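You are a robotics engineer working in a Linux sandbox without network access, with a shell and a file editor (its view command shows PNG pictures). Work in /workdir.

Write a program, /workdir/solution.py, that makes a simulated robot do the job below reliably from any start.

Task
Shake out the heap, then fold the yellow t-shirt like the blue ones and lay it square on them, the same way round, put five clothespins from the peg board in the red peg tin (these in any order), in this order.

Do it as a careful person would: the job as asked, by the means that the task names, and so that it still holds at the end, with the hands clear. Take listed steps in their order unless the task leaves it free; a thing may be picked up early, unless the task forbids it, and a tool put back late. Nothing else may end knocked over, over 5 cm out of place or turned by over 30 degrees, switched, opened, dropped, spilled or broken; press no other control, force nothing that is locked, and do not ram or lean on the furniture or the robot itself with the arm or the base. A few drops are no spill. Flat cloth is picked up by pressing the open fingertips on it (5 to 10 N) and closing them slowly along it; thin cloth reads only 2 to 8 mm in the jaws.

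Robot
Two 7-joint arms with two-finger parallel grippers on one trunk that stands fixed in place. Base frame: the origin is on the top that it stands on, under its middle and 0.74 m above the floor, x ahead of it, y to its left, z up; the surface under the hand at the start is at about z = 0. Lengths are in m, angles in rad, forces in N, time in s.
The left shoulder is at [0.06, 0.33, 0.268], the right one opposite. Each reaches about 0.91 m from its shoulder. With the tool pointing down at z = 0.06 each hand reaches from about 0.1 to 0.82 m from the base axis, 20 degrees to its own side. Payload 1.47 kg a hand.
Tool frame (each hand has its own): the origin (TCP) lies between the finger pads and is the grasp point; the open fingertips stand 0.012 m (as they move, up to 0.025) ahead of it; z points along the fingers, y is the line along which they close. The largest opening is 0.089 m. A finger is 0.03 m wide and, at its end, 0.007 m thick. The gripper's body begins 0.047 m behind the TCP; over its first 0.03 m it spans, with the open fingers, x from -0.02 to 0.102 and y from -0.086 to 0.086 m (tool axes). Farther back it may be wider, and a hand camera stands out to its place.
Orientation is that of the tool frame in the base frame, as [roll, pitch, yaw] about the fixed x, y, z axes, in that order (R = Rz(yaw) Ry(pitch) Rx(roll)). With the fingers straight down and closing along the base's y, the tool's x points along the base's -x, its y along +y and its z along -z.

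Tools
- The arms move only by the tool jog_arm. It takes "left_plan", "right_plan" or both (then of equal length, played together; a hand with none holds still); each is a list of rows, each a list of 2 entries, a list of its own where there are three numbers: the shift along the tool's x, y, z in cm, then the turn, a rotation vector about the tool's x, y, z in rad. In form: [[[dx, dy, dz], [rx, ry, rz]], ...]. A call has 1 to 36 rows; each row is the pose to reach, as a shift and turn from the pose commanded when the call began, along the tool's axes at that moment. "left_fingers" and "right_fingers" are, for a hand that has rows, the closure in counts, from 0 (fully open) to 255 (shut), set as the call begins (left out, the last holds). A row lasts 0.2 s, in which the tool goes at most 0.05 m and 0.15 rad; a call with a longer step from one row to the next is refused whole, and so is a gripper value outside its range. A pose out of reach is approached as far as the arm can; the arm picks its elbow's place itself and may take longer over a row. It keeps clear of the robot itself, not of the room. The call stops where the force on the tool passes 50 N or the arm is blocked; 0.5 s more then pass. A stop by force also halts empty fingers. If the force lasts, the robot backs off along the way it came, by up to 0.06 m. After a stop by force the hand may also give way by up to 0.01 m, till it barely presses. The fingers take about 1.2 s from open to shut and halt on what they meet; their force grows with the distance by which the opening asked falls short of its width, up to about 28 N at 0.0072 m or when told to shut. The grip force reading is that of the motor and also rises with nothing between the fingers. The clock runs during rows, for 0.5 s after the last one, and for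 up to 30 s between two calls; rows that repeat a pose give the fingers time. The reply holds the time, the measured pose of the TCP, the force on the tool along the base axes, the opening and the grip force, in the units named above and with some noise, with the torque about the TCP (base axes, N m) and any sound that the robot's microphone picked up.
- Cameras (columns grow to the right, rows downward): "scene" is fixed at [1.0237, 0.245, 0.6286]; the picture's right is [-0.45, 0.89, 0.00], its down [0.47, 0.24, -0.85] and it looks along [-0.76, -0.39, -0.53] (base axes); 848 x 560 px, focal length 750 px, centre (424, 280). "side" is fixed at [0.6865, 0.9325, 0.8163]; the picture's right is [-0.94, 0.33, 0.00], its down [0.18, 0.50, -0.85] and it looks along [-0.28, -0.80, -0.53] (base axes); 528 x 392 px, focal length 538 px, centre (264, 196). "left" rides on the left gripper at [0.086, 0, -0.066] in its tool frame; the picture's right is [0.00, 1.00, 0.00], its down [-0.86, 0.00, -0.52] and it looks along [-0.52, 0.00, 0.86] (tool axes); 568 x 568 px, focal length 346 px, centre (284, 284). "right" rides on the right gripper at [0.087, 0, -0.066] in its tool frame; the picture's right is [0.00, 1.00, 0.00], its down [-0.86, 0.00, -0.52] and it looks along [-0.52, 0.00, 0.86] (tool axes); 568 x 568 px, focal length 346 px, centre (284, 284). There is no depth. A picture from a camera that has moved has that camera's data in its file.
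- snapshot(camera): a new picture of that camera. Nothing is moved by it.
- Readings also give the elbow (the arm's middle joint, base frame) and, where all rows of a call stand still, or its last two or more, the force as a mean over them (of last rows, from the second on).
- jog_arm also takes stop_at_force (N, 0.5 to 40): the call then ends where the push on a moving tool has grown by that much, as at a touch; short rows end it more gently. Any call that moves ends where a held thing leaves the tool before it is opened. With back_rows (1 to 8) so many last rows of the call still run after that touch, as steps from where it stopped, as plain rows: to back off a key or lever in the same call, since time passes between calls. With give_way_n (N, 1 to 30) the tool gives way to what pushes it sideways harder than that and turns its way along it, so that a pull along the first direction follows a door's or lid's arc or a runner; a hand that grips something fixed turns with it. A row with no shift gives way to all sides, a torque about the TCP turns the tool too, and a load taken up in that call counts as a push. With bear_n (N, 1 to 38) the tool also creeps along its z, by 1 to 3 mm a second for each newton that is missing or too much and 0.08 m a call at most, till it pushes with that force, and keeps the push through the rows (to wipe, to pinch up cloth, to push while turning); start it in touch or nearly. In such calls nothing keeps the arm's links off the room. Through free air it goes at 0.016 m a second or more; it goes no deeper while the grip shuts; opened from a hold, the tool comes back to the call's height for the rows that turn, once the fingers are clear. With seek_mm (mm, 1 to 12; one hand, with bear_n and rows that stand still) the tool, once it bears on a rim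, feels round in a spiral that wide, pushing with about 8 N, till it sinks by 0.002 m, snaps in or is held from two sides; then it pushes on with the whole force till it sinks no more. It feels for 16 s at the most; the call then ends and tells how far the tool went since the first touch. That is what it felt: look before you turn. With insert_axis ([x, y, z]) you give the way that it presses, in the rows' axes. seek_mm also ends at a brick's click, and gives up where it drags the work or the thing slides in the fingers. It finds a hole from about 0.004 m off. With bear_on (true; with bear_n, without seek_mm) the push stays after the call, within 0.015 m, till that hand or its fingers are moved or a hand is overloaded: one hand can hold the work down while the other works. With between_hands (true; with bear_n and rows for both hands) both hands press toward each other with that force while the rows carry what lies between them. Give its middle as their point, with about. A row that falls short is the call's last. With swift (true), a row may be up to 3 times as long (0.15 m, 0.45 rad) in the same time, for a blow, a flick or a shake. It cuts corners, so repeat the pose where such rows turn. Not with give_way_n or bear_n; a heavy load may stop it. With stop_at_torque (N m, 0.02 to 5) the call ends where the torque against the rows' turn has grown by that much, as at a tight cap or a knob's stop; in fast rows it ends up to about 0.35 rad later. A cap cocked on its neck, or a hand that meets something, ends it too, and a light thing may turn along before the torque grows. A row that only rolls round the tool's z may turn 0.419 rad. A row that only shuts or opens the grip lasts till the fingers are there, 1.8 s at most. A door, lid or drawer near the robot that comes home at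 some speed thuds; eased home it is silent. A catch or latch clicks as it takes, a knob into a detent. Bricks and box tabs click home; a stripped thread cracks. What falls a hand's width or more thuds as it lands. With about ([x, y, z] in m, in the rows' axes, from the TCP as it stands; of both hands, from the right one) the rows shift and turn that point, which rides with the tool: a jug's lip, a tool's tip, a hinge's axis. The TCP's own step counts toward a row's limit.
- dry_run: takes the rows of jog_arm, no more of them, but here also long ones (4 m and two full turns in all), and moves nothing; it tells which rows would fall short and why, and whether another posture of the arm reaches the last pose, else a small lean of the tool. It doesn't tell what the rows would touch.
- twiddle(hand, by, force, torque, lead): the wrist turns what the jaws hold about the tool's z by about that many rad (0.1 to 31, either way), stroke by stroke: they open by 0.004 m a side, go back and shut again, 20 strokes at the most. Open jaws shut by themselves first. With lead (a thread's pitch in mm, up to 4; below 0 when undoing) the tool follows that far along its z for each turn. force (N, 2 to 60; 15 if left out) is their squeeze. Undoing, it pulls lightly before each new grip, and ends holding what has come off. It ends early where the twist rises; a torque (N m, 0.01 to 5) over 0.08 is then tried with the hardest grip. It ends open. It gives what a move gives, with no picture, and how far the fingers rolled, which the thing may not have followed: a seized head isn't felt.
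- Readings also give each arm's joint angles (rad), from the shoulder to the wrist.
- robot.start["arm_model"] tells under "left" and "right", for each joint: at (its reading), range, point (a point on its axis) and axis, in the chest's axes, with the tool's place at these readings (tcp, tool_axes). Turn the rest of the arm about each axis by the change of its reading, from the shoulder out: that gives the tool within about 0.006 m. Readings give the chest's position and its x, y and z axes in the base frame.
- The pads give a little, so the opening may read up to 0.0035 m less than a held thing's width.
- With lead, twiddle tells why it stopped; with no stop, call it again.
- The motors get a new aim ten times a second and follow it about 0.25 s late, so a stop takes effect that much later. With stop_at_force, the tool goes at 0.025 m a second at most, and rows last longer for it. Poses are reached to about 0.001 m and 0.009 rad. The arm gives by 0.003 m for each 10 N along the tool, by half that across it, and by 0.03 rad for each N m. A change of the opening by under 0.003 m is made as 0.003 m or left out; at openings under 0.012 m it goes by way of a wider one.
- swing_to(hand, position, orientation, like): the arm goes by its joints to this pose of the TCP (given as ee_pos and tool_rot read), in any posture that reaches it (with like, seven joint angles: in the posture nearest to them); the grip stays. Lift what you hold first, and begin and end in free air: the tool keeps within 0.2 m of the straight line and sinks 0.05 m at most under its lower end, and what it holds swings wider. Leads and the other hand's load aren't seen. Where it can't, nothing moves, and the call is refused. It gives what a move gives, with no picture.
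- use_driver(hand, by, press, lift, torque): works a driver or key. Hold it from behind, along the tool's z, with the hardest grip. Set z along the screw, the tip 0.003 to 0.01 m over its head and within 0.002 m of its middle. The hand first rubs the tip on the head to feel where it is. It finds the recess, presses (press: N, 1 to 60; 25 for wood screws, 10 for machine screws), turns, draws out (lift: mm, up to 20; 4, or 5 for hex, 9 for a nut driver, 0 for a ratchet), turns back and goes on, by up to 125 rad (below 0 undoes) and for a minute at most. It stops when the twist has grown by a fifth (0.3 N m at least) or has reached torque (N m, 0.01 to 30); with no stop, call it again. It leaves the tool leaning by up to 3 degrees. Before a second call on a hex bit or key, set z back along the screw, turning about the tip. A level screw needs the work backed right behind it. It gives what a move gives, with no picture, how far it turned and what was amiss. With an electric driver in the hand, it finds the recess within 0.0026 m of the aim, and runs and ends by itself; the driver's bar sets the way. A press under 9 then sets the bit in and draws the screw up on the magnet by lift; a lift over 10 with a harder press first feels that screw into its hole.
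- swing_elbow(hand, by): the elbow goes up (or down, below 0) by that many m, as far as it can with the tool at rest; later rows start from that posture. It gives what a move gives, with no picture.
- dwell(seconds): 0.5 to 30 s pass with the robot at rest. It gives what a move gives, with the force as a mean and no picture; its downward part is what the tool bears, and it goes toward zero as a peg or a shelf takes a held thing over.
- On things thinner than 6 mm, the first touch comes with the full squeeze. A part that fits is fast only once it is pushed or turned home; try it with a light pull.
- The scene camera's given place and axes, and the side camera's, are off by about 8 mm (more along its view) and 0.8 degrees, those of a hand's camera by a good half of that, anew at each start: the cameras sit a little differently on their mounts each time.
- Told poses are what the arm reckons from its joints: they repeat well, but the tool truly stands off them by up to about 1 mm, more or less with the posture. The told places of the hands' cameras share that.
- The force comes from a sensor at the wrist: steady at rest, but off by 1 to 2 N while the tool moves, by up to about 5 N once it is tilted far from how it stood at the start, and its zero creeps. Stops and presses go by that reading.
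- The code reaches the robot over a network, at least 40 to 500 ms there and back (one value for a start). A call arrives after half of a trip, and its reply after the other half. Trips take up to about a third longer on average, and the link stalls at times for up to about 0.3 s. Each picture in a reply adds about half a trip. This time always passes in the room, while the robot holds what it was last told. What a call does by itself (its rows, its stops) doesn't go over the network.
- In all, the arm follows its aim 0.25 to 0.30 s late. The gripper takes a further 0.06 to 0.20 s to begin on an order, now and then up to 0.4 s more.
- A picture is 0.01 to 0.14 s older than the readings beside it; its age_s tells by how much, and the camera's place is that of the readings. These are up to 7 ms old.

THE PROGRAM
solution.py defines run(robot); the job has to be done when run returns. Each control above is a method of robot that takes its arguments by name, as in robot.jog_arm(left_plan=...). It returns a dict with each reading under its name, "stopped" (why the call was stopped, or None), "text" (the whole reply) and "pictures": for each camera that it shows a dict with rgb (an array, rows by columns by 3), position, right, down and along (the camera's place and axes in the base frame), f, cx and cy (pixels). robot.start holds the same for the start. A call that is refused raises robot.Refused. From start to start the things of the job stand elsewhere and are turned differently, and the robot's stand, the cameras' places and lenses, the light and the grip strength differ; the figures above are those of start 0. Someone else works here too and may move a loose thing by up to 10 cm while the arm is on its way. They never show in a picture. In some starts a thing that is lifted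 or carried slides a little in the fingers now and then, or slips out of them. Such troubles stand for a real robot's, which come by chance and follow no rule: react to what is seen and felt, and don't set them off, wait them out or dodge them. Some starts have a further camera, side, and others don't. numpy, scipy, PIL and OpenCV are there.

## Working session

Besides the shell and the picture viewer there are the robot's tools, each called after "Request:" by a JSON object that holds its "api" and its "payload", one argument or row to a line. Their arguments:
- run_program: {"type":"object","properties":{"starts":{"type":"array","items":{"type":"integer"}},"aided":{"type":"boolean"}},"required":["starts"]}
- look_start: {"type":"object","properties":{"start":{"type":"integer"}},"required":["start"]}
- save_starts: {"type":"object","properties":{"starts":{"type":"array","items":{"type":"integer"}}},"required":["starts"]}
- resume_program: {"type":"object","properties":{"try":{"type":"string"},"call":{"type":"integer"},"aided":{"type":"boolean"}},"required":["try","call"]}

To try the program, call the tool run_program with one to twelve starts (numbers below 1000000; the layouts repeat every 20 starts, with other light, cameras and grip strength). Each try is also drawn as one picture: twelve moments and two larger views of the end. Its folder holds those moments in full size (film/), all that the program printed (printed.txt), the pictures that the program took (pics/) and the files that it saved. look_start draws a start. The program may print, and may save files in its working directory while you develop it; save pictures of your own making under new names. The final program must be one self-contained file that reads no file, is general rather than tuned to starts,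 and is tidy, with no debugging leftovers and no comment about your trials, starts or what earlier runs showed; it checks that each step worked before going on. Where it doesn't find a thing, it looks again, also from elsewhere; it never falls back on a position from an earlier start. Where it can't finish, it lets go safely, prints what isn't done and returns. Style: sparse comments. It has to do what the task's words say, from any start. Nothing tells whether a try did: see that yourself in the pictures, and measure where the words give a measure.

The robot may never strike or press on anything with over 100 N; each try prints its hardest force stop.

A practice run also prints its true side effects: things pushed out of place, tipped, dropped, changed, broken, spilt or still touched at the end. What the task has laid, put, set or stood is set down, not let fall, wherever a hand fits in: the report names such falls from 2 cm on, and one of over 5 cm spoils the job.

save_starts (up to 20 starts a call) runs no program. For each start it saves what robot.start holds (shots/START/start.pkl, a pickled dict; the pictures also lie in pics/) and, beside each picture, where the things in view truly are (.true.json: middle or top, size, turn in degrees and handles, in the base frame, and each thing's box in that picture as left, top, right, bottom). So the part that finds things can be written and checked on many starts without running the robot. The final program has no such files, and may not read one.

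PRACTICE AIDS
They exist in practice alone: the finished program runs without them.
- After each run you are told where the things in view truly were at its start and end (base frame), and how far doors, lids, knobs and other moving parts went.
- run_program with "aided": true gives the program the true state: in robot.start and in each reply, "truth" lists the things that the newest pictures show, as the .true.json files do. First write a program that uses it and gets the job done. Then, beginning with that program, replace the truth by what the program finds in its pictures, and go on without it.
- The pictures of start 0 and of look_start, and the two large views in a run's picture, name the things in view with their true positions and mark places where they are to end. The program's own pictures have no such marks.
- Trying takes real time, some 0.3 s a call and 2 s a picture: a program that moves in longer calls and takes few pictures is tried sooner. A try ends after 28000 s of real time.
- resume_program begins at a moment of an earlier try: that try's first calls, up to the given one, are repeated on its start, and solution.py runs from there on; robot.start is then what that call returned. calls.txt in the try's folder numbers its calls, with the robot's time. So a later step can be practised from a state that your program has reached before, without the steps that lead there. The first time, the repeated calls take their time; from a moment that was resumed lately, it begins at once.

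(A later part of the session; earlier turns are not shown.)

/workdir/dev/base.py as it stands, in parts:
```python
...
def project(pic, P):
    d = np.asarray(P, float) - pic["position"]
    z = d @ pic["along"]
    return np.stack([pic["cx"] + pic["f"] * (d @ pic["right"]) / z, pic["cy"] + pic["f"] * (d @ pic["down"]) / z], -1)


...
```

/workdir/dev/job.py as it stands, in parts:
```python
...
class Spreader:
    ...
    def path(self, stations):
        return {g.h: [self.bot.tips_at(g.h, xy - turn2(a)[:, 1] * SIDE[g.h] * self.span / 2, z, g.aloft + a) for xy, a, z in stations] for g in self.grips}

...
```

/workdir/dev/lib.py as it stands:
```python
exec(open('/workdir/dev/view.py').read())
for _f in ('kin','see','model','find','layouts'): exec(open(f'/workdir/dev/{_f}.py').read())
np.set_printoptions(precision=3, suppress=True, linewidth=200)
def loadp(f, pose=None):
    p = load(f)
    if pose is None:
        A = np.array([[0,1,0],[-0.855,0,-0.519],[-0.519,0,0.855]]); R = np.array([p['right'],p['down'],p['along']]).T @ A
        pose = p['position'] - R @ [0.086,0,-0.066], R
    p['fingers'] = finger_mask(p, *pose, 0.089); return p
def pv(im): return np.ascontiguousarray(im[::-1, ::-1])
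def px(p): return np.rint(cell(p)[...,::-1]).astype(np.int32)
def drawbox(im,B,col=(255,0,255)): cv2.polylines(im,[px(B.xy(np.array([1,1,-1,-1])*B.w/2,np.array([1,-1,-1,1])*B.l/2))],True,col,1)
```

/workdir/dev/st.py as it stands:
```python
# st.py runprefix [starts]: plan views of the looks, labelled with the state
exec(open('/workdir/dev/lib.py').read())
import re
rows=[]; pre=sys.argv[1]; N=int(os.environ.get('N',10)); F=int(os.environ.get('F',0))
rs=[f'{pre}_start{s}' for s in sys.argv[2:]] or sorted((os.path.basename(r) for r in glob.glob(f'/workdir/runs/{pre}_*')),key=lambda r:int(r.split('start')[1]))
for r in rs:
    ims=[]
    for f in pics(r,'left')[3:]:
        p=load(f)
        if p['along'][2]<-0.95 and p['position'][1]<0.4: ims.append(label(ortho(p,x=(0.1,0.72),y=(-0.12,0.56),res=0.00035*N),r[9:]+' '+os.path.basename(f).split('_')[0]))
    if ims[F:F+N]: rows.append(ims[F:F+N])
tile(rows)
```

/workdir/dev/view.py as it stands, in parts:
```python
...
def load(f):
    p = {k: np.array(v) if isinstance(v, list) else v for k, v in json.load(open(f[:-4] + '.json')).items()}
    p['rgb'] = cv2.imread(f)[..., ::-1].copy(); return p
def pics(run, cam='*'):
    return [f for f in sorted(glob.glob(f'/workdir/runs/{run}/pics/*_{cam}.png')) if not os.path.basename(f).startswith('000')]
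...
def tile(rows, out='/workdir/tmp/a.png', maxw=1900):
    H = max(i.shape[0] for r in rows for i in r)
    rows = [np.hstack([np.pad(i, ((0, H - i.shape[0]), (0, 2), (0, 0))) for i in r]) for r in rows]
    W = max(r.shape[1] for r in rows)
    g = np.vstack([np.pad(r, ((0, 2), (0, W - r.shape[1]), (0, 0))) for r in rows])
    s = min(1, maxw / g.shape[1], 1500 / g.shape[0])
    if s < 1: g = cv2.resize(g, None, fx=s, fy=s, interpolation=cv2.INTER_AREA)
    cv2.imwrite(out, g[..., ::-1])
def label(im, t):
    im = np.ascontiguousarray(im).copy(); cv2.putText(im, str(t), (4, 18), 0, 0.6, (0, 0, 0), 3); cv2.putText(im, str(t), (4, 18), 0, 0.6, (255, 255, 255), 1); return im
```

```bash
cd /workdir/runs && for s in 0 1 2 3; do echo == $s; head -50 015_start$s/log.txt | cut -c1-230; done
```

```text
== 0
[1] jog_arm real=3 t=2.8 swift=True left_plan=9 right_plan=9
      l p=[0.3997, 0.1601, 0.4002] o=0.0887 F=[0.1, -0.3, 0.1] q=[0.04, -0.326, 0.335, 1.855, 0.105, 1.593, 0.363] ez=0.5609
      r p=[0.4001, -0.25, 0.3499] o=0.0887 F=[0.1, 0.0, 0.0] q=[0.611, -0.454, -0.29, 2.105, -0.127, 1.478, 0.061] ez=0.553
[2] swing_to real=5 t=4.7 hand=right
      r p=[0.2796, -0.3002, 0.2995] o=0.0887 F=[0.2, 0.0, -0.1] q=[0.133, -0.92, 0.0, 2.545, 0.002, 1.513, -0.068] ez=0.4869
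[3] swing_to real=7 t=6.6 hand=left
      l p=[0.3104, 0.18, 0.4988] o=0.0887 F=[0.8, 0.3, -0.6] q=[0.717, -0.836, 0.066, 2.1, -0.323, 1.471, 0.742] ez=0.5029
[4] jog_arm real=9 t=8.9 swift=True left_plan=7 left_fingers=0
      l p=[0.4008, 0.2193, 0.4787] o=0.0887 F=[-0.5, -0.1, -0.3] q=[1.435, -0.836, -0.796, 1.829, -0.161, 1.578, -0.881] ez=0.492
[5] snapshot real=11 t=None camera=left
[6] jog_arm real=13 t=11.8 swift=True left_plan=7 left_fingers=0
      l p=[0.3612, 0.1802, 0.479] o=0.0887 F=[0.8, 0.0, -0.2] q=[0.74, -0.75, -0.024, 2.126, -0.377, 1.353, 0.723] ez=0.518
[7] snapshot real=15 t=None camera=left
offset left [-0.002  0.002]
[8] jog_arm real=18 t=14.7 swift=True left_plan=5 left_fingers=0 right_plan=5 right_fingers=0
      l p=[0.4612, 0.4501, 0.4594] o=0.0887 F=[1.1, 0.3, -0.4] q=[0.73, -0.812, -0.653, 2.058, -0.55, 1.222, 0.157] ez=0.4999
      r p=[0.2805, -0.2997, 0.3007] o=0.0887 F=[0.2, 0.0, -0.4] q=[0.134, -0.908, 0.002, 2.534, 0.0, 1.518, -0.066] ez=0.49
[9] snapshot real=19 t=None camera=left
[10] jog_arm real=22 t=17.7 swift=True left_plan=3 left_fingers=0 right_plan=3 right_fingers=0
      l p=[0.4405, 0.5346, 0.46] o=0.0887 F=[0.8, 0.2, -0.3] q=[0.712, -0.874, -0.771, 1.983, -0.583, 1.276, -0.009] ez=0.485
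      r p=[0.2803, -0.2999, 0.3005] o=0.0887 F=[0.2, 0.0, -0.1] q=[0.134, -0.909, 0.002, 2.536, 0.0, 1.518, -0.066] ez=0.4902
[11] snapshot real=24 t=None camera=left
pile [0.476 0.534] 5.2 0.188 0.222
[12] jog_arm real=28 t=21.4 swift=True left_plan=6 left_fingers=0 right_plan=6 right_fingers=0
      l p=[0.3112, 0.1805, 0.5] o=0.0887 F=[0.9, 0.2, -0.5] q=[0.641, -0.834, 0.096, 2.094, -0.281, 1.463, 0.691] ez=0.503
      r p=[0.2803, -0.2999, 0.3005] o=0.0887 F=[0.3, 0.0, -0.2] q=[0.134, -0.909, 0.002, 2.536, 0.0, 1.518, -0.066] ez=0.4902
[13] snapshot real=29 t=None camera=left
STATE None flat False score 0.37 area 0.026 hem False corners [None, None, None, None] len 0.22 up False 
   TRUE c=[0.427, 0.139, 0.035] own=[[0.383, 0.147, 0.001], [0.433, 0.167, 0.002], [0.543, 0.149, 0.001], [0.387, 0.082, 0.001]] neck=[0.457, 0.14, 0.057] top=0.116 corners=[[0.546, 0.146, 0.012], [0.445, 0.246, 0.002], [0.334, 0.
pinch [('left', ([0.351, 0.142]), (-1.44), 0, (0.04))]
[14] jog_arm real=36 t=25.5 swift=True left_plan=8 left_fingers=125
      l p=[0.3515, 0.1446, 0.0817] o=0.0456 F=[0.1, 0.0, 0.0] q=[1.14, -0.164, -0.588, 2.669, -0.164, 0.625, -0.752] ez=0.5641
[15] jog_arm real=49 t=26.9 left_plan=2
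      l p=[0.3539, 0.1433, 0.0355] o=0.0468 F=[1.3, 1.7, 8.6] q=[1.169, 0.019, -0.597, 2.691, 0.007, 0.431, -0.874] ez=0.5601
[16] jog_arm real=66 t=28.4 bear_n=7.0 left_plan=3
      l p=[0.3536, 0.1434, 0.0357] o=0.0468 F=[1.2, 1.7, 8.0] q=[1.169, 0.016, -0.597, 2.695, 0.002, 0.429, -0.871] ez=0.5601
[17] jog_arm real=98 t=30.7 bear_n=7.0 left_plan=4 left_fingers=255
      l p=[0.3744, 0.1467, 0.0372] o=0.0025 F=[-2.3, 0.2, 11.2] q=[1.14, 0.065, -0.597, 2.634, 0.072, 0.456, -0.96] ez=0.5579
site [0.17 0.09] 0.5 clear 0.066 score 0.061
[18] jog_arm real=134 t=33.7 swift=True left_plan=10
      l p=[0.5375, 0.2032, 0.6708] o=0.0025 F=[1.2, 0.2, -1.4] q=[0.934, -0.087, -0.595, 1.073, -0.086, 1.454, -0.771] ez=0.564
[19] jog_arm real=166 t=37.5 swift=True left_plan=8
      l p=[0.5367, 0.2038, 0.67] o=0.0025 F=[0.9, 0.3, -1.1] q=[0.998, -0.115, -0.627, 1.107, -0.124, 1.433, -0.75] ez=0.5641
[20] jog_arm real=210 t=42.2 swift=True left_plan=18
      l p=[0.1735, 0.0904, 0.0419] o=0.0025 F=[0.4, 0.4, 0.0] q=[1.204, -0.276, -0.089, 2.971, -0.079, 0.443, 0.126] ez=0.5641
[21] jog_arm real=226 t=44.0 left_plan=1 left_fingers=180
      l p=[0.1737, 0.0899, 0.0417] o=0.026 F=[0.4, 0.2, -0.1] q=[1.206, -0.272, -0.091, 2.971, -0.075, 0.44, 0.122] ez=0.5639
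[22] jog_arm real=238 t=45.5 left_plan=3
      l p=[0.174, 0.0898, 0.0822] o=0.0264 F=[0.1, 0.3, -0.2] q=[1.234, -0.452, -0.122, 2.943, -0.101, 0.646, 0.141] ez=0.5537
[23] jog_arm real=243 t=47.6 swift=True left_plan=6 left_fingers=0 right_plan=6 right_fingers=0
== 1
[1] jog_arm real=3 t=3.5 swift=True left_plan=10 right_plan=10
      l p=[0.4002, 0.1597, 0.4001] o=0.0888 F=[-0.2, 0.1, 0.1] q=[0.258, -0.304, 0.166, 1.852, 0.047, 1.593, 0.414] ez=0.5631
      r p=[0.3994, -0.2511, 0.3501] o=0.0888 F=[0.1, -0.2, -0.3] q=[0.077, -0.443, 0.115, 2.114, 0.054, 1.464, -0.127] ez=0.5549
[2] swing_to real=5 t=5.6 hand=right
      r p=[0.2805, -0.2997, 0.2999] o=0.0888 F=[0.0, -0.1, -0.3] q=[0.131, -0.909, 0.003, 2.538, 0.003, 1.517, -0.072] ez=0.4902
[3] swing_to real=8 t=7.0 hand=left
      l p=[0.3109, 0.1806, 0.499] o=0.0888 F=[-0.1, 0.0, -0.3] q=[0.717, -0.836, 0.065, 2.1, -0.325, 1.471, 0.74] ez=0.503
[4] jog_arm real=10 t=9.0 swift=True left_plan=7 left_fingers=0
      l p=[0.4006, 0.2183, 0.4785] o=0.0888 F=[-0.7, 0.1, -0.2] q=[1.438, -0.833, -0.799, 1.826, -0.155, 1.58, -0.885] ez=0.4921
[5] snapshot real=11 t=None camera=left
[6] jog_arm real=13 t=11.1 swift=True left_plan=7 left_fingers=0
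      l p=[0.3609, 0.179, 0.4785] o=0.0888 F=[0.0, 0.1, -0.3] q=[0.742, -0.752, -0.024, 2.129, -0.379, 1.349, 0.723] ez=0.5179
[7] snapshot real=15 t=None camera=left
offset left [0.    0.003]
[8] jog_arm real=18 t=13.8 swift=True left_plan=5 left_fingers=0 right_plan=5 right_fingers=0
      l p=[0.4612, 0.4488, 0.4596] o=0.0888 F=[-0.2, 0.1, -0.4] q=[0.728, -0.813, -0.651, 2.063, -0.55, 1.216, 0.157] ez=0.5001
      r p=[0.2796, -0.3008, 0.2999] o=0.0888 F=[0.2, -0.2, -0.2] q=[0.127, -0.923, 0.002, 2.546, 0.003, 1.513, -0.066] ez=0.487
[9] snapshot real=19 t=None camera=left
[10] jog_arm real=20 t=15.3 swift=True left_plan=3 left_fingers=0 right_plan=3 right_fingers=0
      l p=[0.5009, 0.5439, 0.4599] o=0.0888 F=[-0.3, -0.4, -0.5] q=[0.862, -0.712, -0.939, 1.847, -0.538, 1.19, -0.052] ez=0.5102
      r p=[0.2796, -0.3007, 0.2999] o=0.0888 F=[0.1, 0.0, -0.2] q=[0.127, -0.923, 0.003, 2.546, 0.003, 1.513, -0.066] ez=0.487
[11] snapshot real=22 t=None camera=left
pile [0.539 0.547] 21.8 0.185 0.218
[12] jog_arm real=25 t=18.1 swift=True left_plan=6 left_fingers=0 right_plan=6 right_fingers=0
      l p=[0.3111, 0.1798, 0.4998] o=0.0888 F=[-0.5, -0.3, -0.3] q=[0.691, -0.833, 0.077, 2.096, -0.309, 1.468, 0.717] ez=0.504
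      r p=[0.2796, -0.3007, 0.2999] o=0.0888 F=[0.3, -0.1, -0.4] q=[0.127, -0.922, 0.003, 2.546, 0.003, 1.513, -0.066] ez=0.487
[13] snapshot real=27 t=None camera=left
STATE None flat False score 0.43 area 0.03 hem False corners [None, None, None, None] len 0.243 up False 
   TRUE c=[0.549, 0.137, 0.032] own=[[0.545, 0.216, 0.001], [0.553, 0.144, 0.001], [0.451, 0.087, 0.001], [0.626, 0.192, 0.001]] neck=[0.526, 0.052, 0.006] top=0.111 corners=[[0.649, 0.207, 0.003], [0.602, 0.237, 0.003], [0.432, 0
pinch [('left', ([0.453, 0.09 ]), (-1.71), 0, (0.06))]
[14] jog_arm real=30 t=21.6 swift=True left_plan=8 left_fingers=125
      l p=[0.4519, 0.0911, 0.0812] o=0.0455 F=[-0.1, 0.1, 0.0] q=[1.073, 0.225, -0.527, 2.264, 0.171, 0.695, -1.285] ez=0.5439
[15] jog_arm real=35 t=22.7 left_plan=2
      l p=[0.4522, 0.0907, 0.0309] o=0.0455 F=[-0.2, 0.0, 0.5] q=[1.018, 0.351, -0.457, 2.276, 0.278, 0.569, -1.36] ez=0.5269
[16] jog_arm real=45 t=23.9 bear_n=7.0 left_plan=3
      l p=[0.4536, 0.0902, 0.0275] o=0.0459 F=[0.0, 1.1, 5.0] q=[1.011, 0.361, -0.449, 2.276, 0.288, 0.552, -1.365] ez=0.5252
[17] jog_arm real=63 t=25.8 bear_n=7.0 left_plan=4 left_fingers=255
      l p=[0.4756, 0.0868, 0.0289] o=0.0043 F=[-2.7, 0.9, 10.2] q=[0.969, 0.41, -0.433, 2.194, 0.302, 0.59, -1.393] ez=0.5179
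site [0.22 0.1 ] 0.3 clear 0.084 score 0.07
[18] jog_arm real=92 t=28.4 swift=True left_plan=10
      l p=[0.5381, 0.2025, 0.6691] o=0.004 F=[0.7, 0.3, -2.0] q=[0.871, -0.003, -0.607, 0.96, -0.003, 1.546, -1.014] ez=0.561
[19] jog_arm real=119 t=31.3 swift=True left_plan=8
      l p=[0.5379, 0.2022, 0.67] o=0.004 F=[-0.2, 0.0, -0.9] q=[0.913, -0.014, -0.635, 0.97, -0.021, 1.536, -1.005] ez=0.562
[20] jog_arm real=177 t=36.5 swift=True left_plan=19
      l p=[0.2244, 0.0965, 0.0443] o=0.004 F=[0.0, 0.2, -0.1] q=[1.192, -0.218, -0.265, 2.902, -0.138, 0.449, -0.208] ez=0.5652
[21] jog_arm real=195 t=38.5 left_plan=1 left_fingers=180
      l p=[0.2242, 0.0973, 0.0431] o=0.0261 F=[-0.2, 0.0, 0.0] q=[1.19, -0.216, -0.267, 2.906, -0.138, 0.443, -0.209] ez=0.5649
[22] jog_arm real=208 t=39.8 left_plan=4
      l p=[0.1892, 0.0873, 0.0812] o=0.0261 F=[-0.5, 0.1, 0.0] q=[1.26, -0.414, -0.208, 2.913, -0.147, 0.632, -0.077] ez=0.5569
[23] jog_arm real=211 t=41.6 swift=True left_plan=6 left_fingers=0 right_plan=6 right_fingers=0
== 2
[1] jog_arm real=4 t=2.7 swift=True left_plan=9 right_plan=9
      l p=[0.4001, 0.1599, 0.4] o=0.0888 F=[-0.1, -0.2, 0.0] q=[0.539, -0.302, -0.058, 1.855, -0.021, 1.588, 0.485] ez=0.5629
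      r p=[0.3995, -0.2498, 0.3494] o=0.0888 F=[-0.1, 0.2, 0.0] q=[0.415, -0.44, -0.143, 2.112, -0.059, 1.466, 0.0] ez=0.5549
[2] swing_to real=6 t=4.6 hand=right
      r p=[0.2797, -0.3, 0.2994] o=0.0888 F=[-0.1, 0.0, 0.1] q=[0.134, -0.918, 0.003, 2.543, 0.0, 1.515, -0.061] ez=0.4879
[3] swing_to real=8 t=6.5 hand=left
      l p=[0.3107, 0.1802, 0.4992] o=0.0888 F=[0.5, 1.8, 0.4] q=[0.721, -0.833, 0.065, 2.096, -0.325, 1.477, 0.735] ez=0.5041
[4] jog_arm real=12 t=8.8 swift=True left_plan=7 left_fingers=0
      l p=[0.4003, 0.2192, 0.478] o=0.0888 F=[-0.5, -1.1, 0.3] q=[1.435, -0.848, -0.794, 1.84, -0.162, 1.567, -0.873] ez=0.4891
[5] snapshot real=13 t=None camera=left
[6] jog_arm real=16 t=11.9 swift=True left_plan=7 left_fingers=0
      l p=[0.3611, 0.18, 0.4785] o=0.0888 F=[0.4, 2.2, 0.2] q=[0.738, -0.754, -0.024, 2.131, -0.377, 1.347, 0.726] ez=0.5179
[7] snapshot real=18 t=None camera=left
offset left [-0.004  0.003]
[8] jog_arm real=22 t=14.8 swift=True left_plan=5 left_fingers=0 right_plan=5 right_fingers=0
      l p=[0.4605, 0.4507, 0.4576] o=0.0888 F=[0.0, 2.0, 0.4] q=[0.731, -0.82, -0.656, 2.066, -0.553, 1.216, 0.161] ez=0.498
      r p=[0.2802, -0.2997, 0.3004] o=0.0888 F=[-0.1, 0.1, 0.0] q=[0.138, -0.915, 0.0, 2.539, -0.002, 1.517, -0.068] ez=0.488
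[9] snapshot real=23 t=None camera=left
[10] jog_arm real=26 t=17.1 swift=True left_plan=3 left_fingers=0 right_plan=3 right_fingers=0
      l p=[0.4973, 0.5005, 0.4591] o=0.0888 F=[0.2, 2.0, 0.4] q=[0.81, -0.714, -0.833, 1.929, -0.531, 1.173, 0.037] ez=0.512
      r p=[0.2802, -0.2999, 0.3004] o=0.0888 F=[-0.2, 0.1, 0.2] q=[0.138, -0.915, 0.0, 2.539, -0.002, 1.517, -0.068] ez=0.488
[11] snapshot real=28 t=None camera=left
pile [0.538 0.501] 25.5 0.182 0.213
[12] jog_arm real=31 t=20.1 swift=True left_plan=6 left_fingers=0 right_plan=6 right_fingers=0
      l p=[0.3105, 0.1796, 0.4984] o=0.0888 F=[0.4, 2.2, 0.0] q=[0.709, -0.836, 0.073, 2.101, -0.321, 1.47, 0.737] ez=0.5031
      r p=[0.28, -0.3002, 0.3004] o=0.0888 F=[-0.1, 0.1, 0.1] q=[0.138, -0.915, 0.0, 2.539, -0.002, 1.517, -0.07] ez=0.488
[13] snapshot real=32 t=None camera=left
STATE None flat False score 0.37 area 0.025 hem False corners [None, None, None, None] len 0.24 up False 
   TRUE c=[0.531, 0.143, 0.032] own=[[0.535, 0.064, 0.001], [0.527, 0.136, 0.001], [0.629, 0.192, 0.001], [0.454, 0.088, 0.001]] neck=[0.554, 0.228, 0.006] top=0.111 corners=[[0.648, 0.191, 0.008], [0.575, 0.242, 0.002], [0.431, 0
pinch [('left', ([0.627, 0.191]), (-1.66), 0, (0.07))]
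[14] jog_arm real=37 t=24.4 swift=True left_plan=8 left_fingers=125
      l p=[0.6269, 0.1913, 0.0815] o=0.0451 F=[0.4, -0.3, 0.3] q=[0.618, 0.592, -0.445, 1.724, 0.309, 0.895, -1.607] ez=0.4851
[15] jog_arm real=43 t=25.8 left_plan=2
      l p=[0.6276, 0.1912, 0.0323] o=0.0451 F=[0.3, -0.1, 0.4] q=[0.586, 0.677, -0.4, 1.737, 0.344, 0.796, -1.627] ez=0.466
[16] jog_arm real=59 t=27.4 bear_n=7.3 left_plan=3
      l p=[0.628, 0.1908, 0.0271] o=0.0456 F=[-1.1, -0.4, 7.5] q=[0.579, 0.689, -0.393, 1.731, 0.347, 0.791, -1.63] ez=0.463
[17] jog_arm real=89 t=29.9 bear_n=7.3 left_plan=4 left_fingers=255
      l p=[0.6062, 0.1928, 0.0284] o=0.0035 F=[-1.6, 0.4, 8.8] q=[0.6, 0.625, -0.393, 1.838, 0.34, 0.745, -1.635] ez=0.477
site [0.17 0.1 ] 0.3 clear 0.07 score 0.069
[18] jog_arm real=136 t=33.2 swift=True left_plan=10
      l p=[0.5332, 0.2037, 0.6704] o=0.0032 F=[-0.1, 2.1, -0.2] q=[0.649, -0.037, -0.365, 0.998, -0.028, 1.527, -0.998] ez=0.5631
[19] jog_arm real=165 t=36.3 swift=True left_plan=8
      l p=[0.5332, 0.204, 0.6698] o=0.0032 F=[0.1, 2.1, -0.6] q=[0.62, -0.044, -0.332, 1.014, -0.031, 1.518, -0.993] ez=0.563
[20] jog_arm real=205 t=40.9 swift=True left_plan=18
      l p=[0.1714, 0.098, 0.0455] o=0.0032 F=[0.6, 0.2, -0.2] q=[0.995, -0.291, 0.154, 2.951, 0.08, 0.529, -0.194] ez=0.5642
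[21] jog_arm real=220 t=42.9 left_plan=1 left_fingers=180
      l p=[0.1717, 0.0971, 0.045] o=0.0264 F=[0.0, 0.1, -0.2] q=[0.995, -0.286, 0.154, 2.948, 0.08, 0.527, -0.195] ez=0.5641
[22] jog_arm real=232 t=44.6 left_plan=3
      l p=[0.1716, 0.0976, 0.0854] o=0.0264 F=[-0.2, -0.2, 0.0] q=[1.002, -0.457, 0.143, 2.918, 0.091, 0.724, -0.206] ez=0.5539
[23] jog_arm real=236 t=46.8 swift=True left_plan=6 left_fingers=0 right_plan=6 right_fingers=0
== 3
[1] jog_arm real=3 t=2.5 swift=True left_plan=9 right_plan=9
      l p=[0.3996, 0.1598, 0.3998] o=0.0888 F=[0.0, -0.1, 0.0] q=[0.194, -0.316, 0.213, 1.859, 0.066, 1.587, 0.403] ez=0.5629
      r p=[0.3999, -0.2502, 0.35] o=0.0888 F=[-0.1, -0.2, 0.3] q=[0.649, -0.459, -0.319, 2.105, -0.14, 1.482, 0.079] ez=0.5528
[2] swing_to real=5 t=4.2 hand=right
      r p=[0.2797, -0.2999, 0.3] o=0.0888 F=[0.1, 0.1, 0.2] q=[0.133, -0.913, 0.002, 2.539, 0.002, 1.517, -0.065] ez=0.4891
[3] swing_to real=7 t=5.8 hand=left
      l p=[0.3112, 0.1805, 0.4988] o=0.0888 F=[-0.6, 0.9, 0.2] q=[0.719, -0.836, 0.061, 2.1, -0.323, 1.47, 0.733] ez=0.5032
[4] jog_arm real=10 t=8.0 swift=True left_plan=7 left_fingers=0
      l p=[0.3994, 0.2189, 0.4789] o=0.0888 F=[0.0, -0.6, -1.0] q=[1.429, -0.841, -0.789, 1.836, -0.162, 1.574, -0.873] ez=0.4909
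[5] snapshot real=12 t=None camera=left
[6] jog_arm real=14 t=10.5 swift=True left_plan=7 left_fingers=0
      l p=[0.3603, 0.1794, 0.4785] o=0.0888 F=[-0.5, 1.1, 0.2] q=[0.745, -0.75, -0.024, 2.126, -0.379, 1.356, 0.728] ez=0.5178
[7] snapshot real=15 t=None camera=left
offset left [-0.002 -0.002]
[8] jog_arm real=18 t=13.4 swift=True left_plan=5 left_fingers=0 right_plan=5 right_fingers=0
      l p=[0.4596, 0.4493, 0.4605] o=0.0888 F=[-0.6, 1.0, 0.2] q=[0.728, -0.817, -0.648, 2.059, -0.552, 1.225, 0.161] ez=0.499
      r p=[0.2807, -0.3003, 0.3001] o=0.0888 F=[0.1, -0.1, 0.1] q=[0.134, -0.909, 0.0, 2.538, 0.0, 1.515, -0.066] ez=0.4891
[9] snapshot real=21 t=None camera=left
[10] jog_arm real=23 t=15.3 swift=True left_plan=3 left_fingers=0 right_plan=3 right_fingers=0
      l p=[0.4901, 0.5418, 0.46] o=0.0888 F=[-0.6, 1.0, 0.0] q=[0.834, -0.74, -0.904, 1.871, -0.55, 1.208, -0.037] ez=0.5062
      r p=[0.2807, -0.3003, 0.3001] o=0.0888 F=[0.0, -0.1, 0.2] q=[0.134, -0.911, 0.0, 2.539, 0.0, 1.515, -0.066] ez=0.4891
[11] snapshot real=24 t=None camera=left
pile [0.53  0.544] -14.6 0.183 0.215
[12] jog_arm real=27 t=18.5 swift=True left_plan=6 left_fingers=0 right_plan=6 right_fingers=0
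      l p=[0.3103, 0.1796, 0.4993] o=0.0888 F=[-0.5, 1.0, 0.3] q=[0.684, -0.833, 0.082, 2.096, -0.304, 1.471, 0.717] ez=0.5041
      r p=[0.2806, -0.3004, 0.3001] o=0.0888 F=[-0.1, -0.1, 0.0] q=[0.134, -0.911, 0.0, 2.539, 0.0, 1.515, -0.066] ez=0.4891
[13] snapshot real=29 t=None camera=left
STATE None flat False score 0.36 area 0.025 hem False corners [None, None, None, None] len 0.212 up False 
   TRUE c=[0.527, 0.139, 0.035] own=[[0.483, 0.147, 0.001], [0.533, 0.167, 0.002], [0.643, 0.149, 0.001], [0.487, 0.082, 0.001]] neck=[0.557, 0.14, 0.057] top=0.116 corners=[[0.646, 0.146, 0.012], [0.545, 0.246, 0.002], [0.434, 0.
pinch [('left', ([0.634, 0.145]), (1.21), 0, (0.08))]
[14] jog_arm real=33 t=22.4 swift=True left_plan=8 left_fingers=125
      l p=[0.6327, 0.1478, 0.0811] o=0.0459 F=[0.1, -0.2, -0.1] q=[0.422, 0.606, -0.14, 1.641, 0.101, 0.904, 1.454] ez=0.4799
[15] jog_arm real=40 t=23.7 left_plan=2
      l p=[0.6329, 0.1474, 0.0323] o=0.0459 F=[-0.1, -0.6, 1.8] q=[0.417, 0.688, -0.129, 1.658, 0.115, 0.803, 1.443] ez=0.461
[16] jog_arm real=56 t=25.1 bear_n=6.9 left_plan=3
      l p=[0.6337, 0.147, 0.0307] o=0.0464 F=[-1.2, -0.3, 5.6] q=[0.417, 0.695, -0.129, 1.653, 0.117, 0.805, 1.445] ez=0.4601
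[17] jog_arm real=76 t=26.7 bear_n=6.9 left_plan=4 left_fingers=255
      l p=[0.6149, 0.1548, 0.0322] o=0.0049 F=[0.3, -0.8, 7.3] q=[0.422, 0.63, -0.133, 1.761, 0.117, 0.754, 1.44] ez=0.4741
site [0.22 0.1 ] 0.3 clear 0.076 score 0.07
[18] jog_arm real=113 t=29.5 swift=True left_plan=10
      l p=[0.5339, 0.2, 0.6695] o=0.0041 F=[0.3, 0.8, -1.1] q=[0.435, -0.019, -0.157, 0.979, -0.016, 1.539, 2.143] ez=0.5621
[19] jog_arm real=139 t=32.4 swift=True left_plan=8
      l p=[0.5342, 0.2007, 0.6702] o=0.0041 F=[-0.6, 1.0, -0.8] q=[0.464, -0.021, -0.187, 0.979, -0.016, 1.538, 2.14] ez=0.5621
[20] jog_arm real=191 t=37.8 swift=True left_plan=19
      l p=[0.2238, 0.1004, 0.0439] o=0.0041 F=[0.2, 0.1, -0.1] q=[0.754, -0.225, 0.229, 2.913, 0.108, 0.447, 2.751] ez=0.565
[21] jog_arm real=208 t=39.9 left_plan=1 left_fingers=180
      l p=[0.2238, 0.1014, 0.0437] o=0.0259 F=[0.0, -0.1, -0.2] q=[0.754, -0.229, 0.227, 2.916, 0.108, 0.447, 2.749] ez=0.5648
[22] jog_arm real=220 t=41.5 left_plan=4
      l p=[0.1886, 0.0908, 0.0817] o=0.0259 F=[0.1, -0.2, -0.3] q=[0.878, -0.431, 0.239, 2.922, 0.157, 0.642, 2.841] ez=0.5559
[23] jog_arm real=224 t=43.8 swift=True left_plan=8 left_fingers=0 right_plan=8 right_fingers=0
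```

```bash
cd /workdir/dev && cat view.py; sed -n 1,160p e5.py
```

```text
import sys, json, glob, os, numpy as np, cv2
exec(open('/workdir/dev/base.py').read())
def load(f):
    p = {k: np.array(v) if isinstance(v, list) else v for k, v in json.load(open(f[:-4] + '.json')).items()}
    p['rgb'] = cv2.imread(f)[..., ::-1].copy(); return p
def pics(run, cam='*'):
    return [f for f in sorted(glob.glob(f'/workdir/runs/{run}/pics/*_{cam}.png')) if not os.path.basename(f).startswith('000')]
def ortho(p, z=0.005, x=(0.05, 0.76), y=(-0.12, 0.48), res=0.0016):
    X, Y = np.meshgrid(np.arange(x[1], x[0], -res), np.arange(y[1], y[0], -res), indexing='ij')
    uv = project(p, np.dstack([X, Y, X * 0 + z])).astype(np.float32)
    return cv2.remap(p['rgb'], uv[..., 0], uv[..., 1], cv2.INTER_CUBIC)
def tile(rows, out='/workdir/tmp/a.png', maxw=1900):
    H = max(i.shape[0] for r in rows for i in r)
    rows = [np.hstack([np.pad(i, ((0, H - i.shape[0]), (0, 2), (0, 0))) for i in r]) for r in rows]
    W = max(r.shape[1] for r in rows)
    g = np.vstack([np.pad(r, ((0, 2), (0, W - r.shape[1]), (0, 0))) for r in rows])
    s = min(1, maxw / g.shape[1], 1500 / g.shape[0])
    if s < 1: g = cv2.resize(g, None, fx=s, fy=s, interpolation=cv2.INTER_AREA)
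    cv2.imwrite(out, g[..., ::-1])
def label(im, t):
    im = np.ascontiguousarray(im).copy(); cv2.putText(im, str(t), (4, 18), 0, 0.6, (0, 0, 0), 3); cv2.putText(im, str(t), (4, 18), 0, 0.6, (255, 255, 255), 1); return im
def tip(o):
    return 0.025 - 0.013 * (o / 0.089) ** 2

def counts(w):
    return int(255 * (1 - w / 0.0888))

def wrist_gap(b, h, p, R):
    S = b.arm[h].pts[0]
    w = np.asarray(p) - 0.247 * R[:, 2] - S
    side = w - (w @ R[:, 2]) * R[:, 2]
    return np.linalg.norm(w - 0.076 * unit(side)), np.linalg.norm(w[:2])

def reach(b, h, p, yaw, square=False):
    az = b.azimuth(h, p)
    for k in range(27):
        for s in (1, -1):
            R = down(yaw, s * 0.05 * k, yaw if square else az)
            d, r = wrist_gap(b, h, p, R)
            if 0.185 < d < 0.625 and r > 0.16:
                return R
    return down(yaw)

def best_yaw(b, h, xy, axis):
    az = b.azimuth(h, [*xy, 0])
    cands = [az + wrap(heading(axis) + s * np.pi / 2 - az) for s in (1, -1)]
    return min(cands, key=lambda y: abs(y - az))

def at(xy, z, R, w=0.0):
    """TCP pose with the fingertips at xy, z."""
    return np.r_[xy, z + 0.015 * abs(R[2, 0])] - tip(w) * R[:, 2], R

def pinch(b, targets, width=0.035, z=0.011, press=7):
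    """targets: hand -> (xy, R, shift while closing)"""
    b.go({h: [up(b, h, 0.1), at(xy, z + 0.06, R, width)] for h, (xy, R, s) in targets.items()}, fast=True, fingers={h: counts(width) for h in targets})
    b.go({h: [at(xy, z, R, width)] for h, (xy, R, s) in targets.items()}, step=0.035)
    b.play({h: [b.cmd[h]] * 3 for h in targets}, bear_n=press)
    b.play({h: [(b.cmd[h][0] + np.r_[s, 0] * t, b.cmd[h][1]) for t in (0.4, 0.8, 1, 1)] for h, (xy, R, s) in targets.items()}, {h: 255 for h in targets}, bear_n=press)

PARK = ([0.3, -0.22, 0.3], down(0.3))
LOOK = ([0.35, 0.17, 0.5], down(0, 0.546))

def up(b, h, z):
    p, R = b.cmd[h]
    return np.r_[p[:2], max(z, p[2])], R

def look(b, pose=LOOK):
    b.go({'left': [up(b, 'left', 0.12), pose], 'right': [up(b, 'right', 0.12), PARK]}, fast=True, step=0.12, fingers={'left': 0})
    pic = b.snap('left')
    c = Cloth(pic); c.pic = pic
    log('TEE', b.robot.tee())
    return c

class Frame:
    def __init__(s, c):
        f = Fit(c, flat=True)
        s.ev = turn2(f.x[2]) @ [0, 1]
        s.o = f.keys[:2].mean(0)
        for _ in range(3):
            s.eu = np.array([s.ev[1], -s.ev[0]])
            u, v = s.uv(c.edge).T
            mid = np.mean([np.median(u[(v > 0.04) & (v < 0.2) & (k * u > 0.1)]) for k in (1, -1)])
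            tips = [c.edge[np.argmax(np.where((k * u > 0.02) & (k * u < 0.08), v, -1))] for k in (1, -1)]
            neck, waist = np.mean(tips, 0), s.xy(mid, 0.12)
            hem = np.median(v[(abs(u) < 0.12) & (v < 0.1)])
            s.ev = unit(neck - waist)
            s.o = waist + s.ev * (hem - 0.12)
        s.eu = np.array([s.ev[1], -s.ev[0]])
        s.length = (neck - s.o) @ s.ev
    def uv(s, p):
        return (np.asarray(p) - s.o) @ np.array([s.eu, s.ev]).T
    def xy(s, u, v):
        return s.o + u * s.eu + v * s.ev

def fold_over(b, h, edge, land, inset=0.02, width=0.035, zl=0.018, apex=0.45, snap=False):
    """Takes the edge at edge over to land."""
    d = unit(land - edge)
    p = edge + (inset - width / 2) * d
    yaw = best_yaw(b, h, p, d)
    R = reach(b, h, [*p, 0.02], yaw, True)
    pinch(b, {h: (p, R, d * width / 2)}, width)
    p, q = edge + inset * d, land - inset * d
    L = np.linalg.norm(q - p)
    sq = lambda xy, z: at(xy, z, reach(b, h, [*xy, z + 0.02], yaw, True))
    way = [sq(p + (q - p) * t, z) for t, z in ((0.05, 0.02), (0.4, apex * L), (0.6, apex * L + 0.005), (1.0, zl))]
    b.go({h: way}, step=0.035)
    if snap: b.snap(h)
    b.fingers(h, counts(0.025))
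    b.go({h: [sq(q + 0.04 * d, zl), sq(q + 0.05 * d, 0.06)]}, step=0.03)


def rect(mask):
    (cx, cy), (w, l), a = cv2.minAreaRect(outline(mask).astype(np.float32))
    ev = np.array([np.cos(np.radians(a)), np.sin(np.radians(a))])
    if l > w: ev = np.array([-ev[1], ev[0]])
    return np.array([cx, cy]), ev, min(w, l), max(w, l)

def over(xy, z=0.47):
    R = down(0, 0.546)
    return np.r_[xy, z] - R @ [0.086, 0, -0.066], R

def find_pile(b):
    xy = np.array([0.5, 0.47])
    for _ in range(2):
        b.go({'left': [over(xy)]}, fast=True, step=0.12, fingers={'left': 0})
        rgb, ok = plan_view(b.snap('left'), 0.038)
        rg, gb = chroma(rgb)
        m = biggest(opened(ok & (rg + gb < -0.25), 2))
        m = biggest(opened(grown(m, 6) & (rg + gb < 0.05), 2))
        xy, ev, w, l = rect(m)
        log('pile', xy, ev, w, l)
    return xy, ev * -np.sign(ev[0]), w, l

def carry(b, h, p, d, to, dto, z0, z1, L):
    """Fold edge at p with the packet along d; laid with the fold edge at to and the packet along dto."""
    width, inset = 0.05, 0.03
    c = p + (inset - width / 2) * d
    yaw = best_yaw(b, h, c, d)
    yaw2 = yaw + wrap(heading(dto) - heading(d))
    pinch(b, {h: (c, reach(b, h, [*c, 0.02], yaw, True), d * width / 2)}, width, z=z0 + 0.025)
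    sq = lambda xy, z, y: at(xy, z, reach(b, h, [*xy, z + 0.02], y, True))
    L -= inset
    p = p + inset * d
    b.go({h: [sq(p + d * L * (1 - np.cos(t)), z0 + 0.01 + L * np.sin(t), yaw) for t in (0.5, 1.0, 1.5)] + [sq(p + d * L, 0.1 + L, yaw)]}, step=0.04)
    b.snap('side'); b.snap('scene')
    q = to + inset * dto
    b.go({h: [sq(q + dto * (L + 0.015), 0.1 + L, yaw2)]}, step=0.04, hold=2)
    b.snap('side')
    b.go({h: [sq(q + dto * (L + 0.015) * (1 - np.cos(t)), z1 + 0.012 + L * np.sin(t) * (0.85 + 0.1 * t / 1.57), yaw2) for t in (1.57, 1.2, 0.8, 0.4, 0.0)]}, step=0.03)
    b.snap('side')
    b.fingers(h, counts(0.04))
    b.go({h: [sq(q - 0.04 * dto, z1 + 0.03, yaw2), sq(q - 0.05 * dto, z1 + 0.08, yaw2)]}, step=0.03)

def run(robot):
    robot = Log(robot)
    b = Bot(robot)
    h = 'left'
    pc, pv, pw, pl = find_pile(b)
    c = look(b); F = Frame(c)
    log('frame', F.o, F.ev, F.length)
    W = 0.088
    for k in (-1, 1):
        u, v = F.uv(c.edge).T
        i = np.argmax(np.where(abs(v - 0.025) < 0.004, k * u, -1))
        fold_over(b, h, c.edge[i], F.xy(2 * k * W - u[i], v[i]))
        c = look(b)
        u, v = F.uv(c.edge).T
        i = np.argmax(np.where(v > 0.2, k * u + 0.3 * v, -1))
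        fold_over(b, h, c.edge[i], F.xy(2 * k * W - u[i], v[i]), zl=0.024)
        c = look(b)
    u, v = F.uv(c.edge).T
    i = np.argmax(np.where(abs(u) < 0.005, v, -1))
    fold_over(b, h, c.edge[i], F.xy(0, 0.0), zl=0.024, snap=True)
    c = look(b)
    b.snap('side')
    cc, cv, w, l = rect(c.mask)
    cv *= -np.sign(cv @ F.ev)
    log('packet', cc, cv, w, l)
    carry(b, h, cc - cv * l / 2, cv, pc - pv * l / 2, pv, 0.0, 0.042, l)
    look(b, over(pc))
    b.snap('side')
```

```bash
cd /workdir/dev && N=10 F=0 python3 st.py 015 0 1 2 3 4 5 && cp /workdir/tmp/a.png /workdir/tmp/b.png && N=8 python3 st.py 006
```

```text
(no output)
```

View /workdir/tmp/b.png

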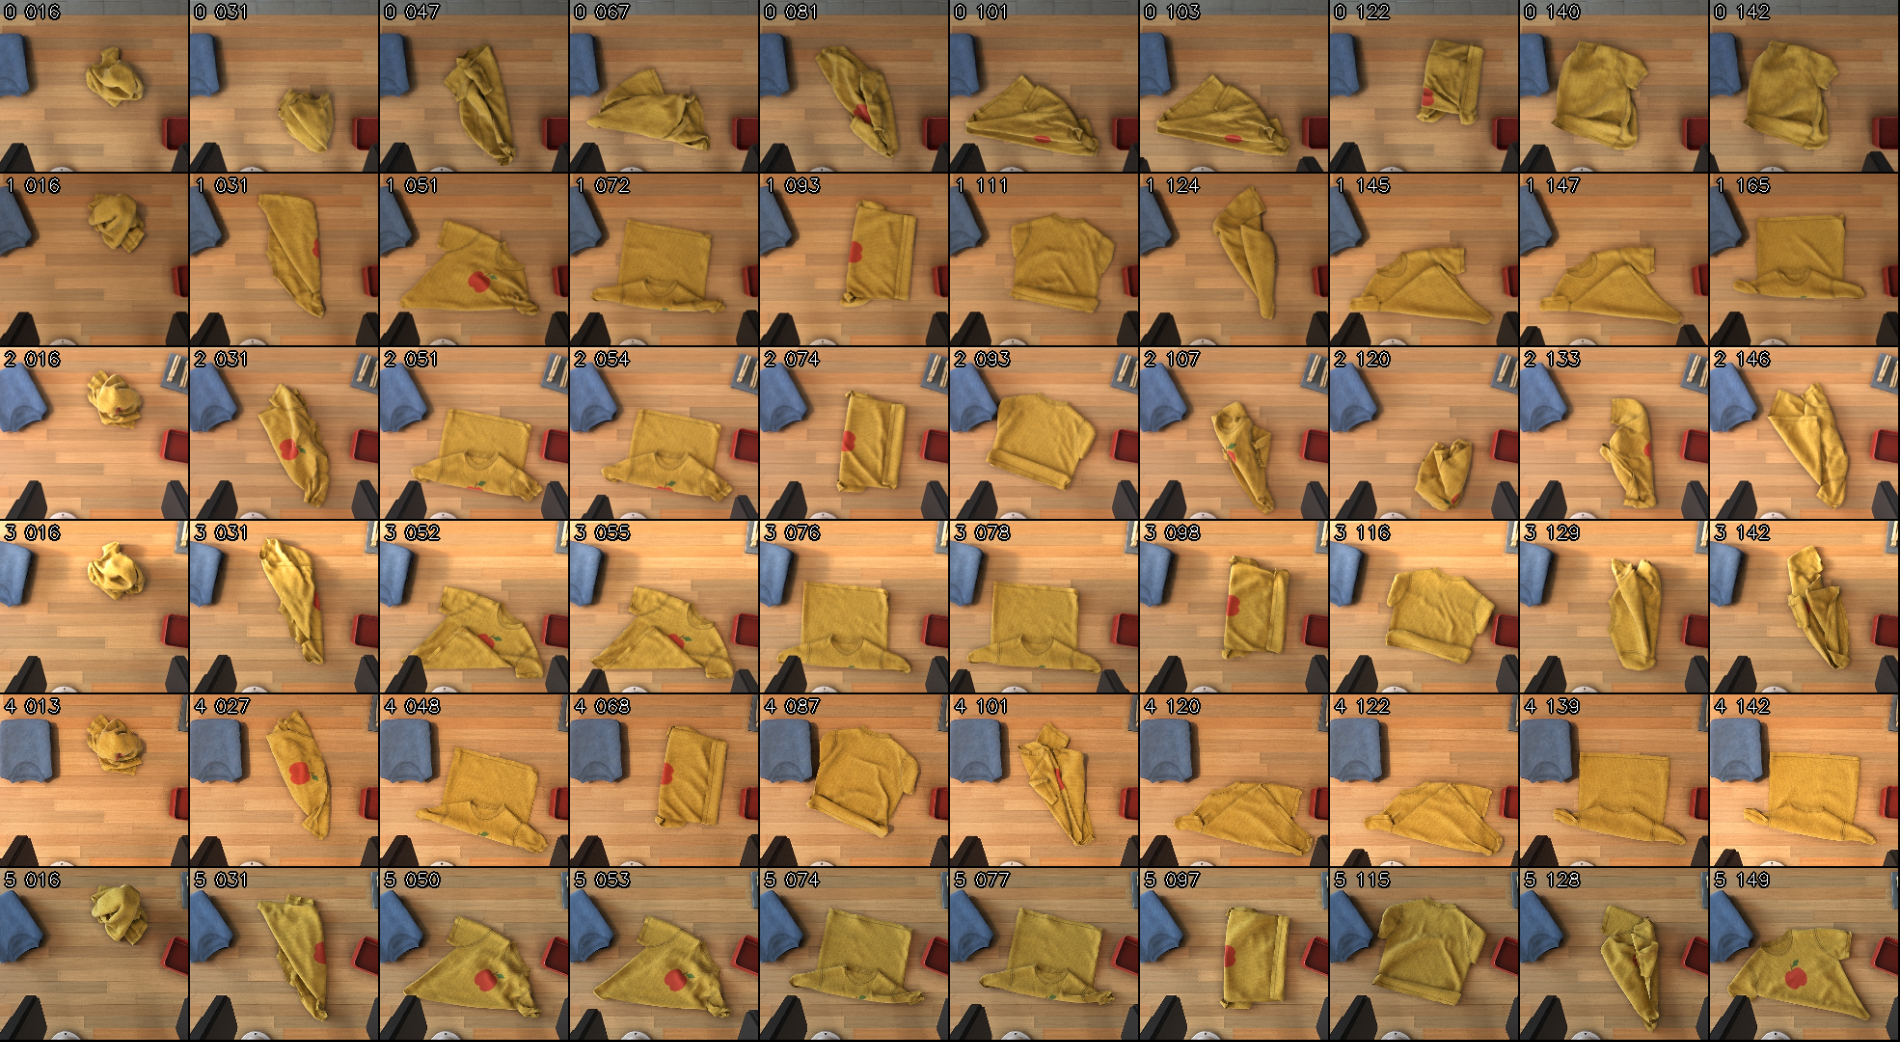

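View /workdir/tmp/a.png

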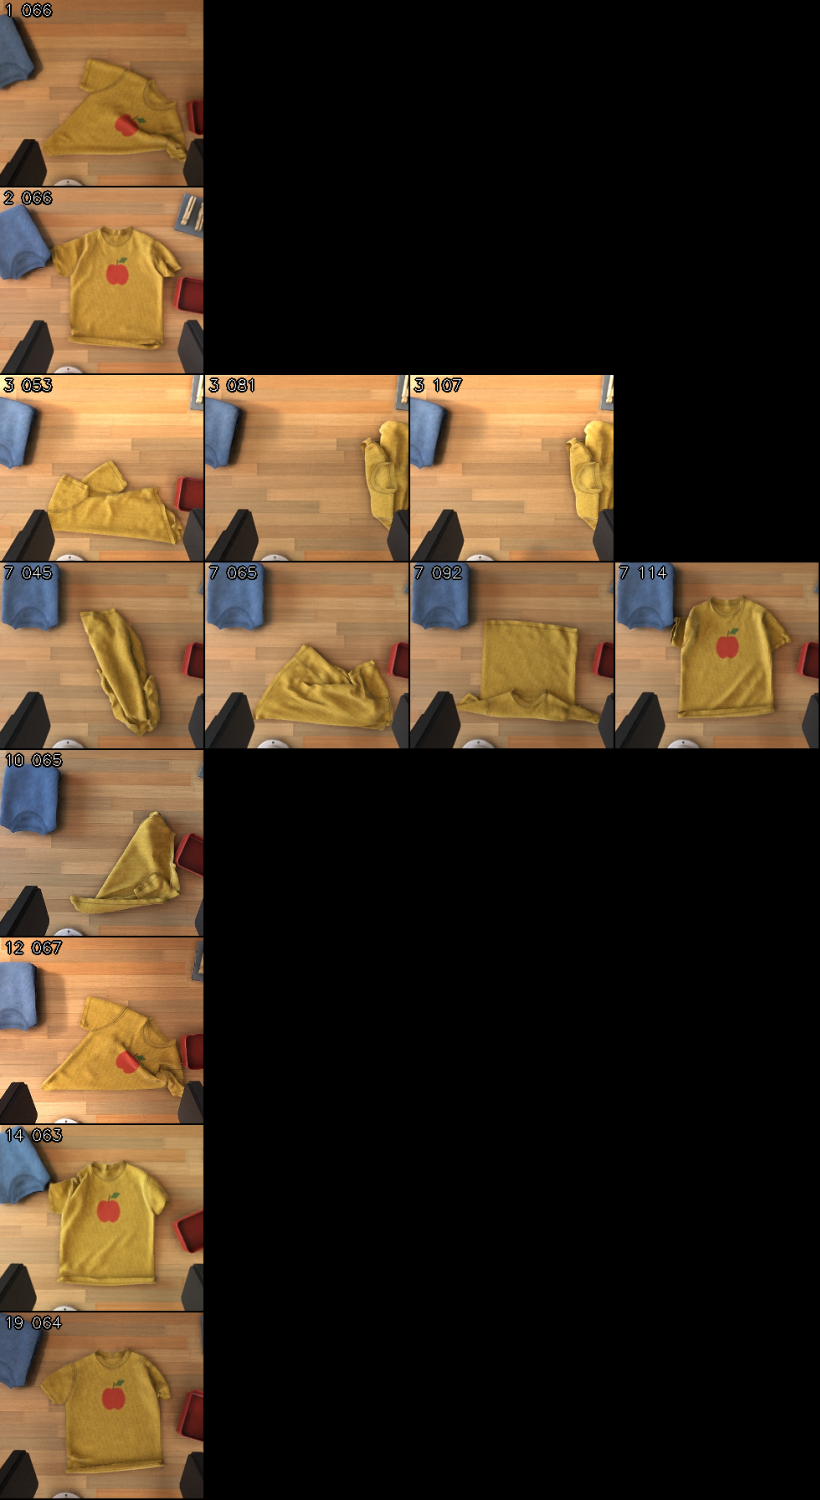

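```bash
cd /workdir/dev && cat > t.py <<'EOF'
exec(open('/workdir/dev/lib.py').read())
rows=[]
for s in (1,2,3,4,5,6):
    ims=[]
    for f in pics(f'015_start{s}','scene')[:4]:
        p=load(f); c=project(p,[0.45,0.17,0.33]).astype(int)
        ims.append(label(p['rgb'][max(0,c[1]-230):c[1]+260,max(0,c[0]-260):c[0]+260],f'{s} '+os.path.basename(f)[:3]))
    rows.append(ims)
tile([rows[0]+rows[1],rows[2]+rows[3],rows[4]+rows[5]])
EOF
python3 t.py; ls /workdir/runs/006_start19/pics /workdir/runs/006_start2/pics
```

```text
/workdir/runs/006_start19/pics:
000_left.json
000_left.png
000_right.json
000_right.png
000_scene.json
000_scene.png
000_side.json
000_side.png
005_left.json
005_left.png
018_left.json
018_left.png
033_scene.json
033_scene.png
034_side.json
034_side.png
039_left.json
039_left.png
058_scene.json
058_scene.png
059_side.json
059_side.png
064_left.json
064_left.png

/workdir/runs/006_start2/pics:
000_left.json
000_left.png
000_right.json
000_right.png
000_scene.json
000_scene.png
000_side.json
000_side.png
005_left.json
005_left.png
019_left.json
019_left.png
035_scene.json
035_scene.png
036_side.json
036_side.png
041_left.json
041_left.png
059_scene.json
059_scene.png
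060_side.json
060_side.png
066_left.json
066_left.png
```

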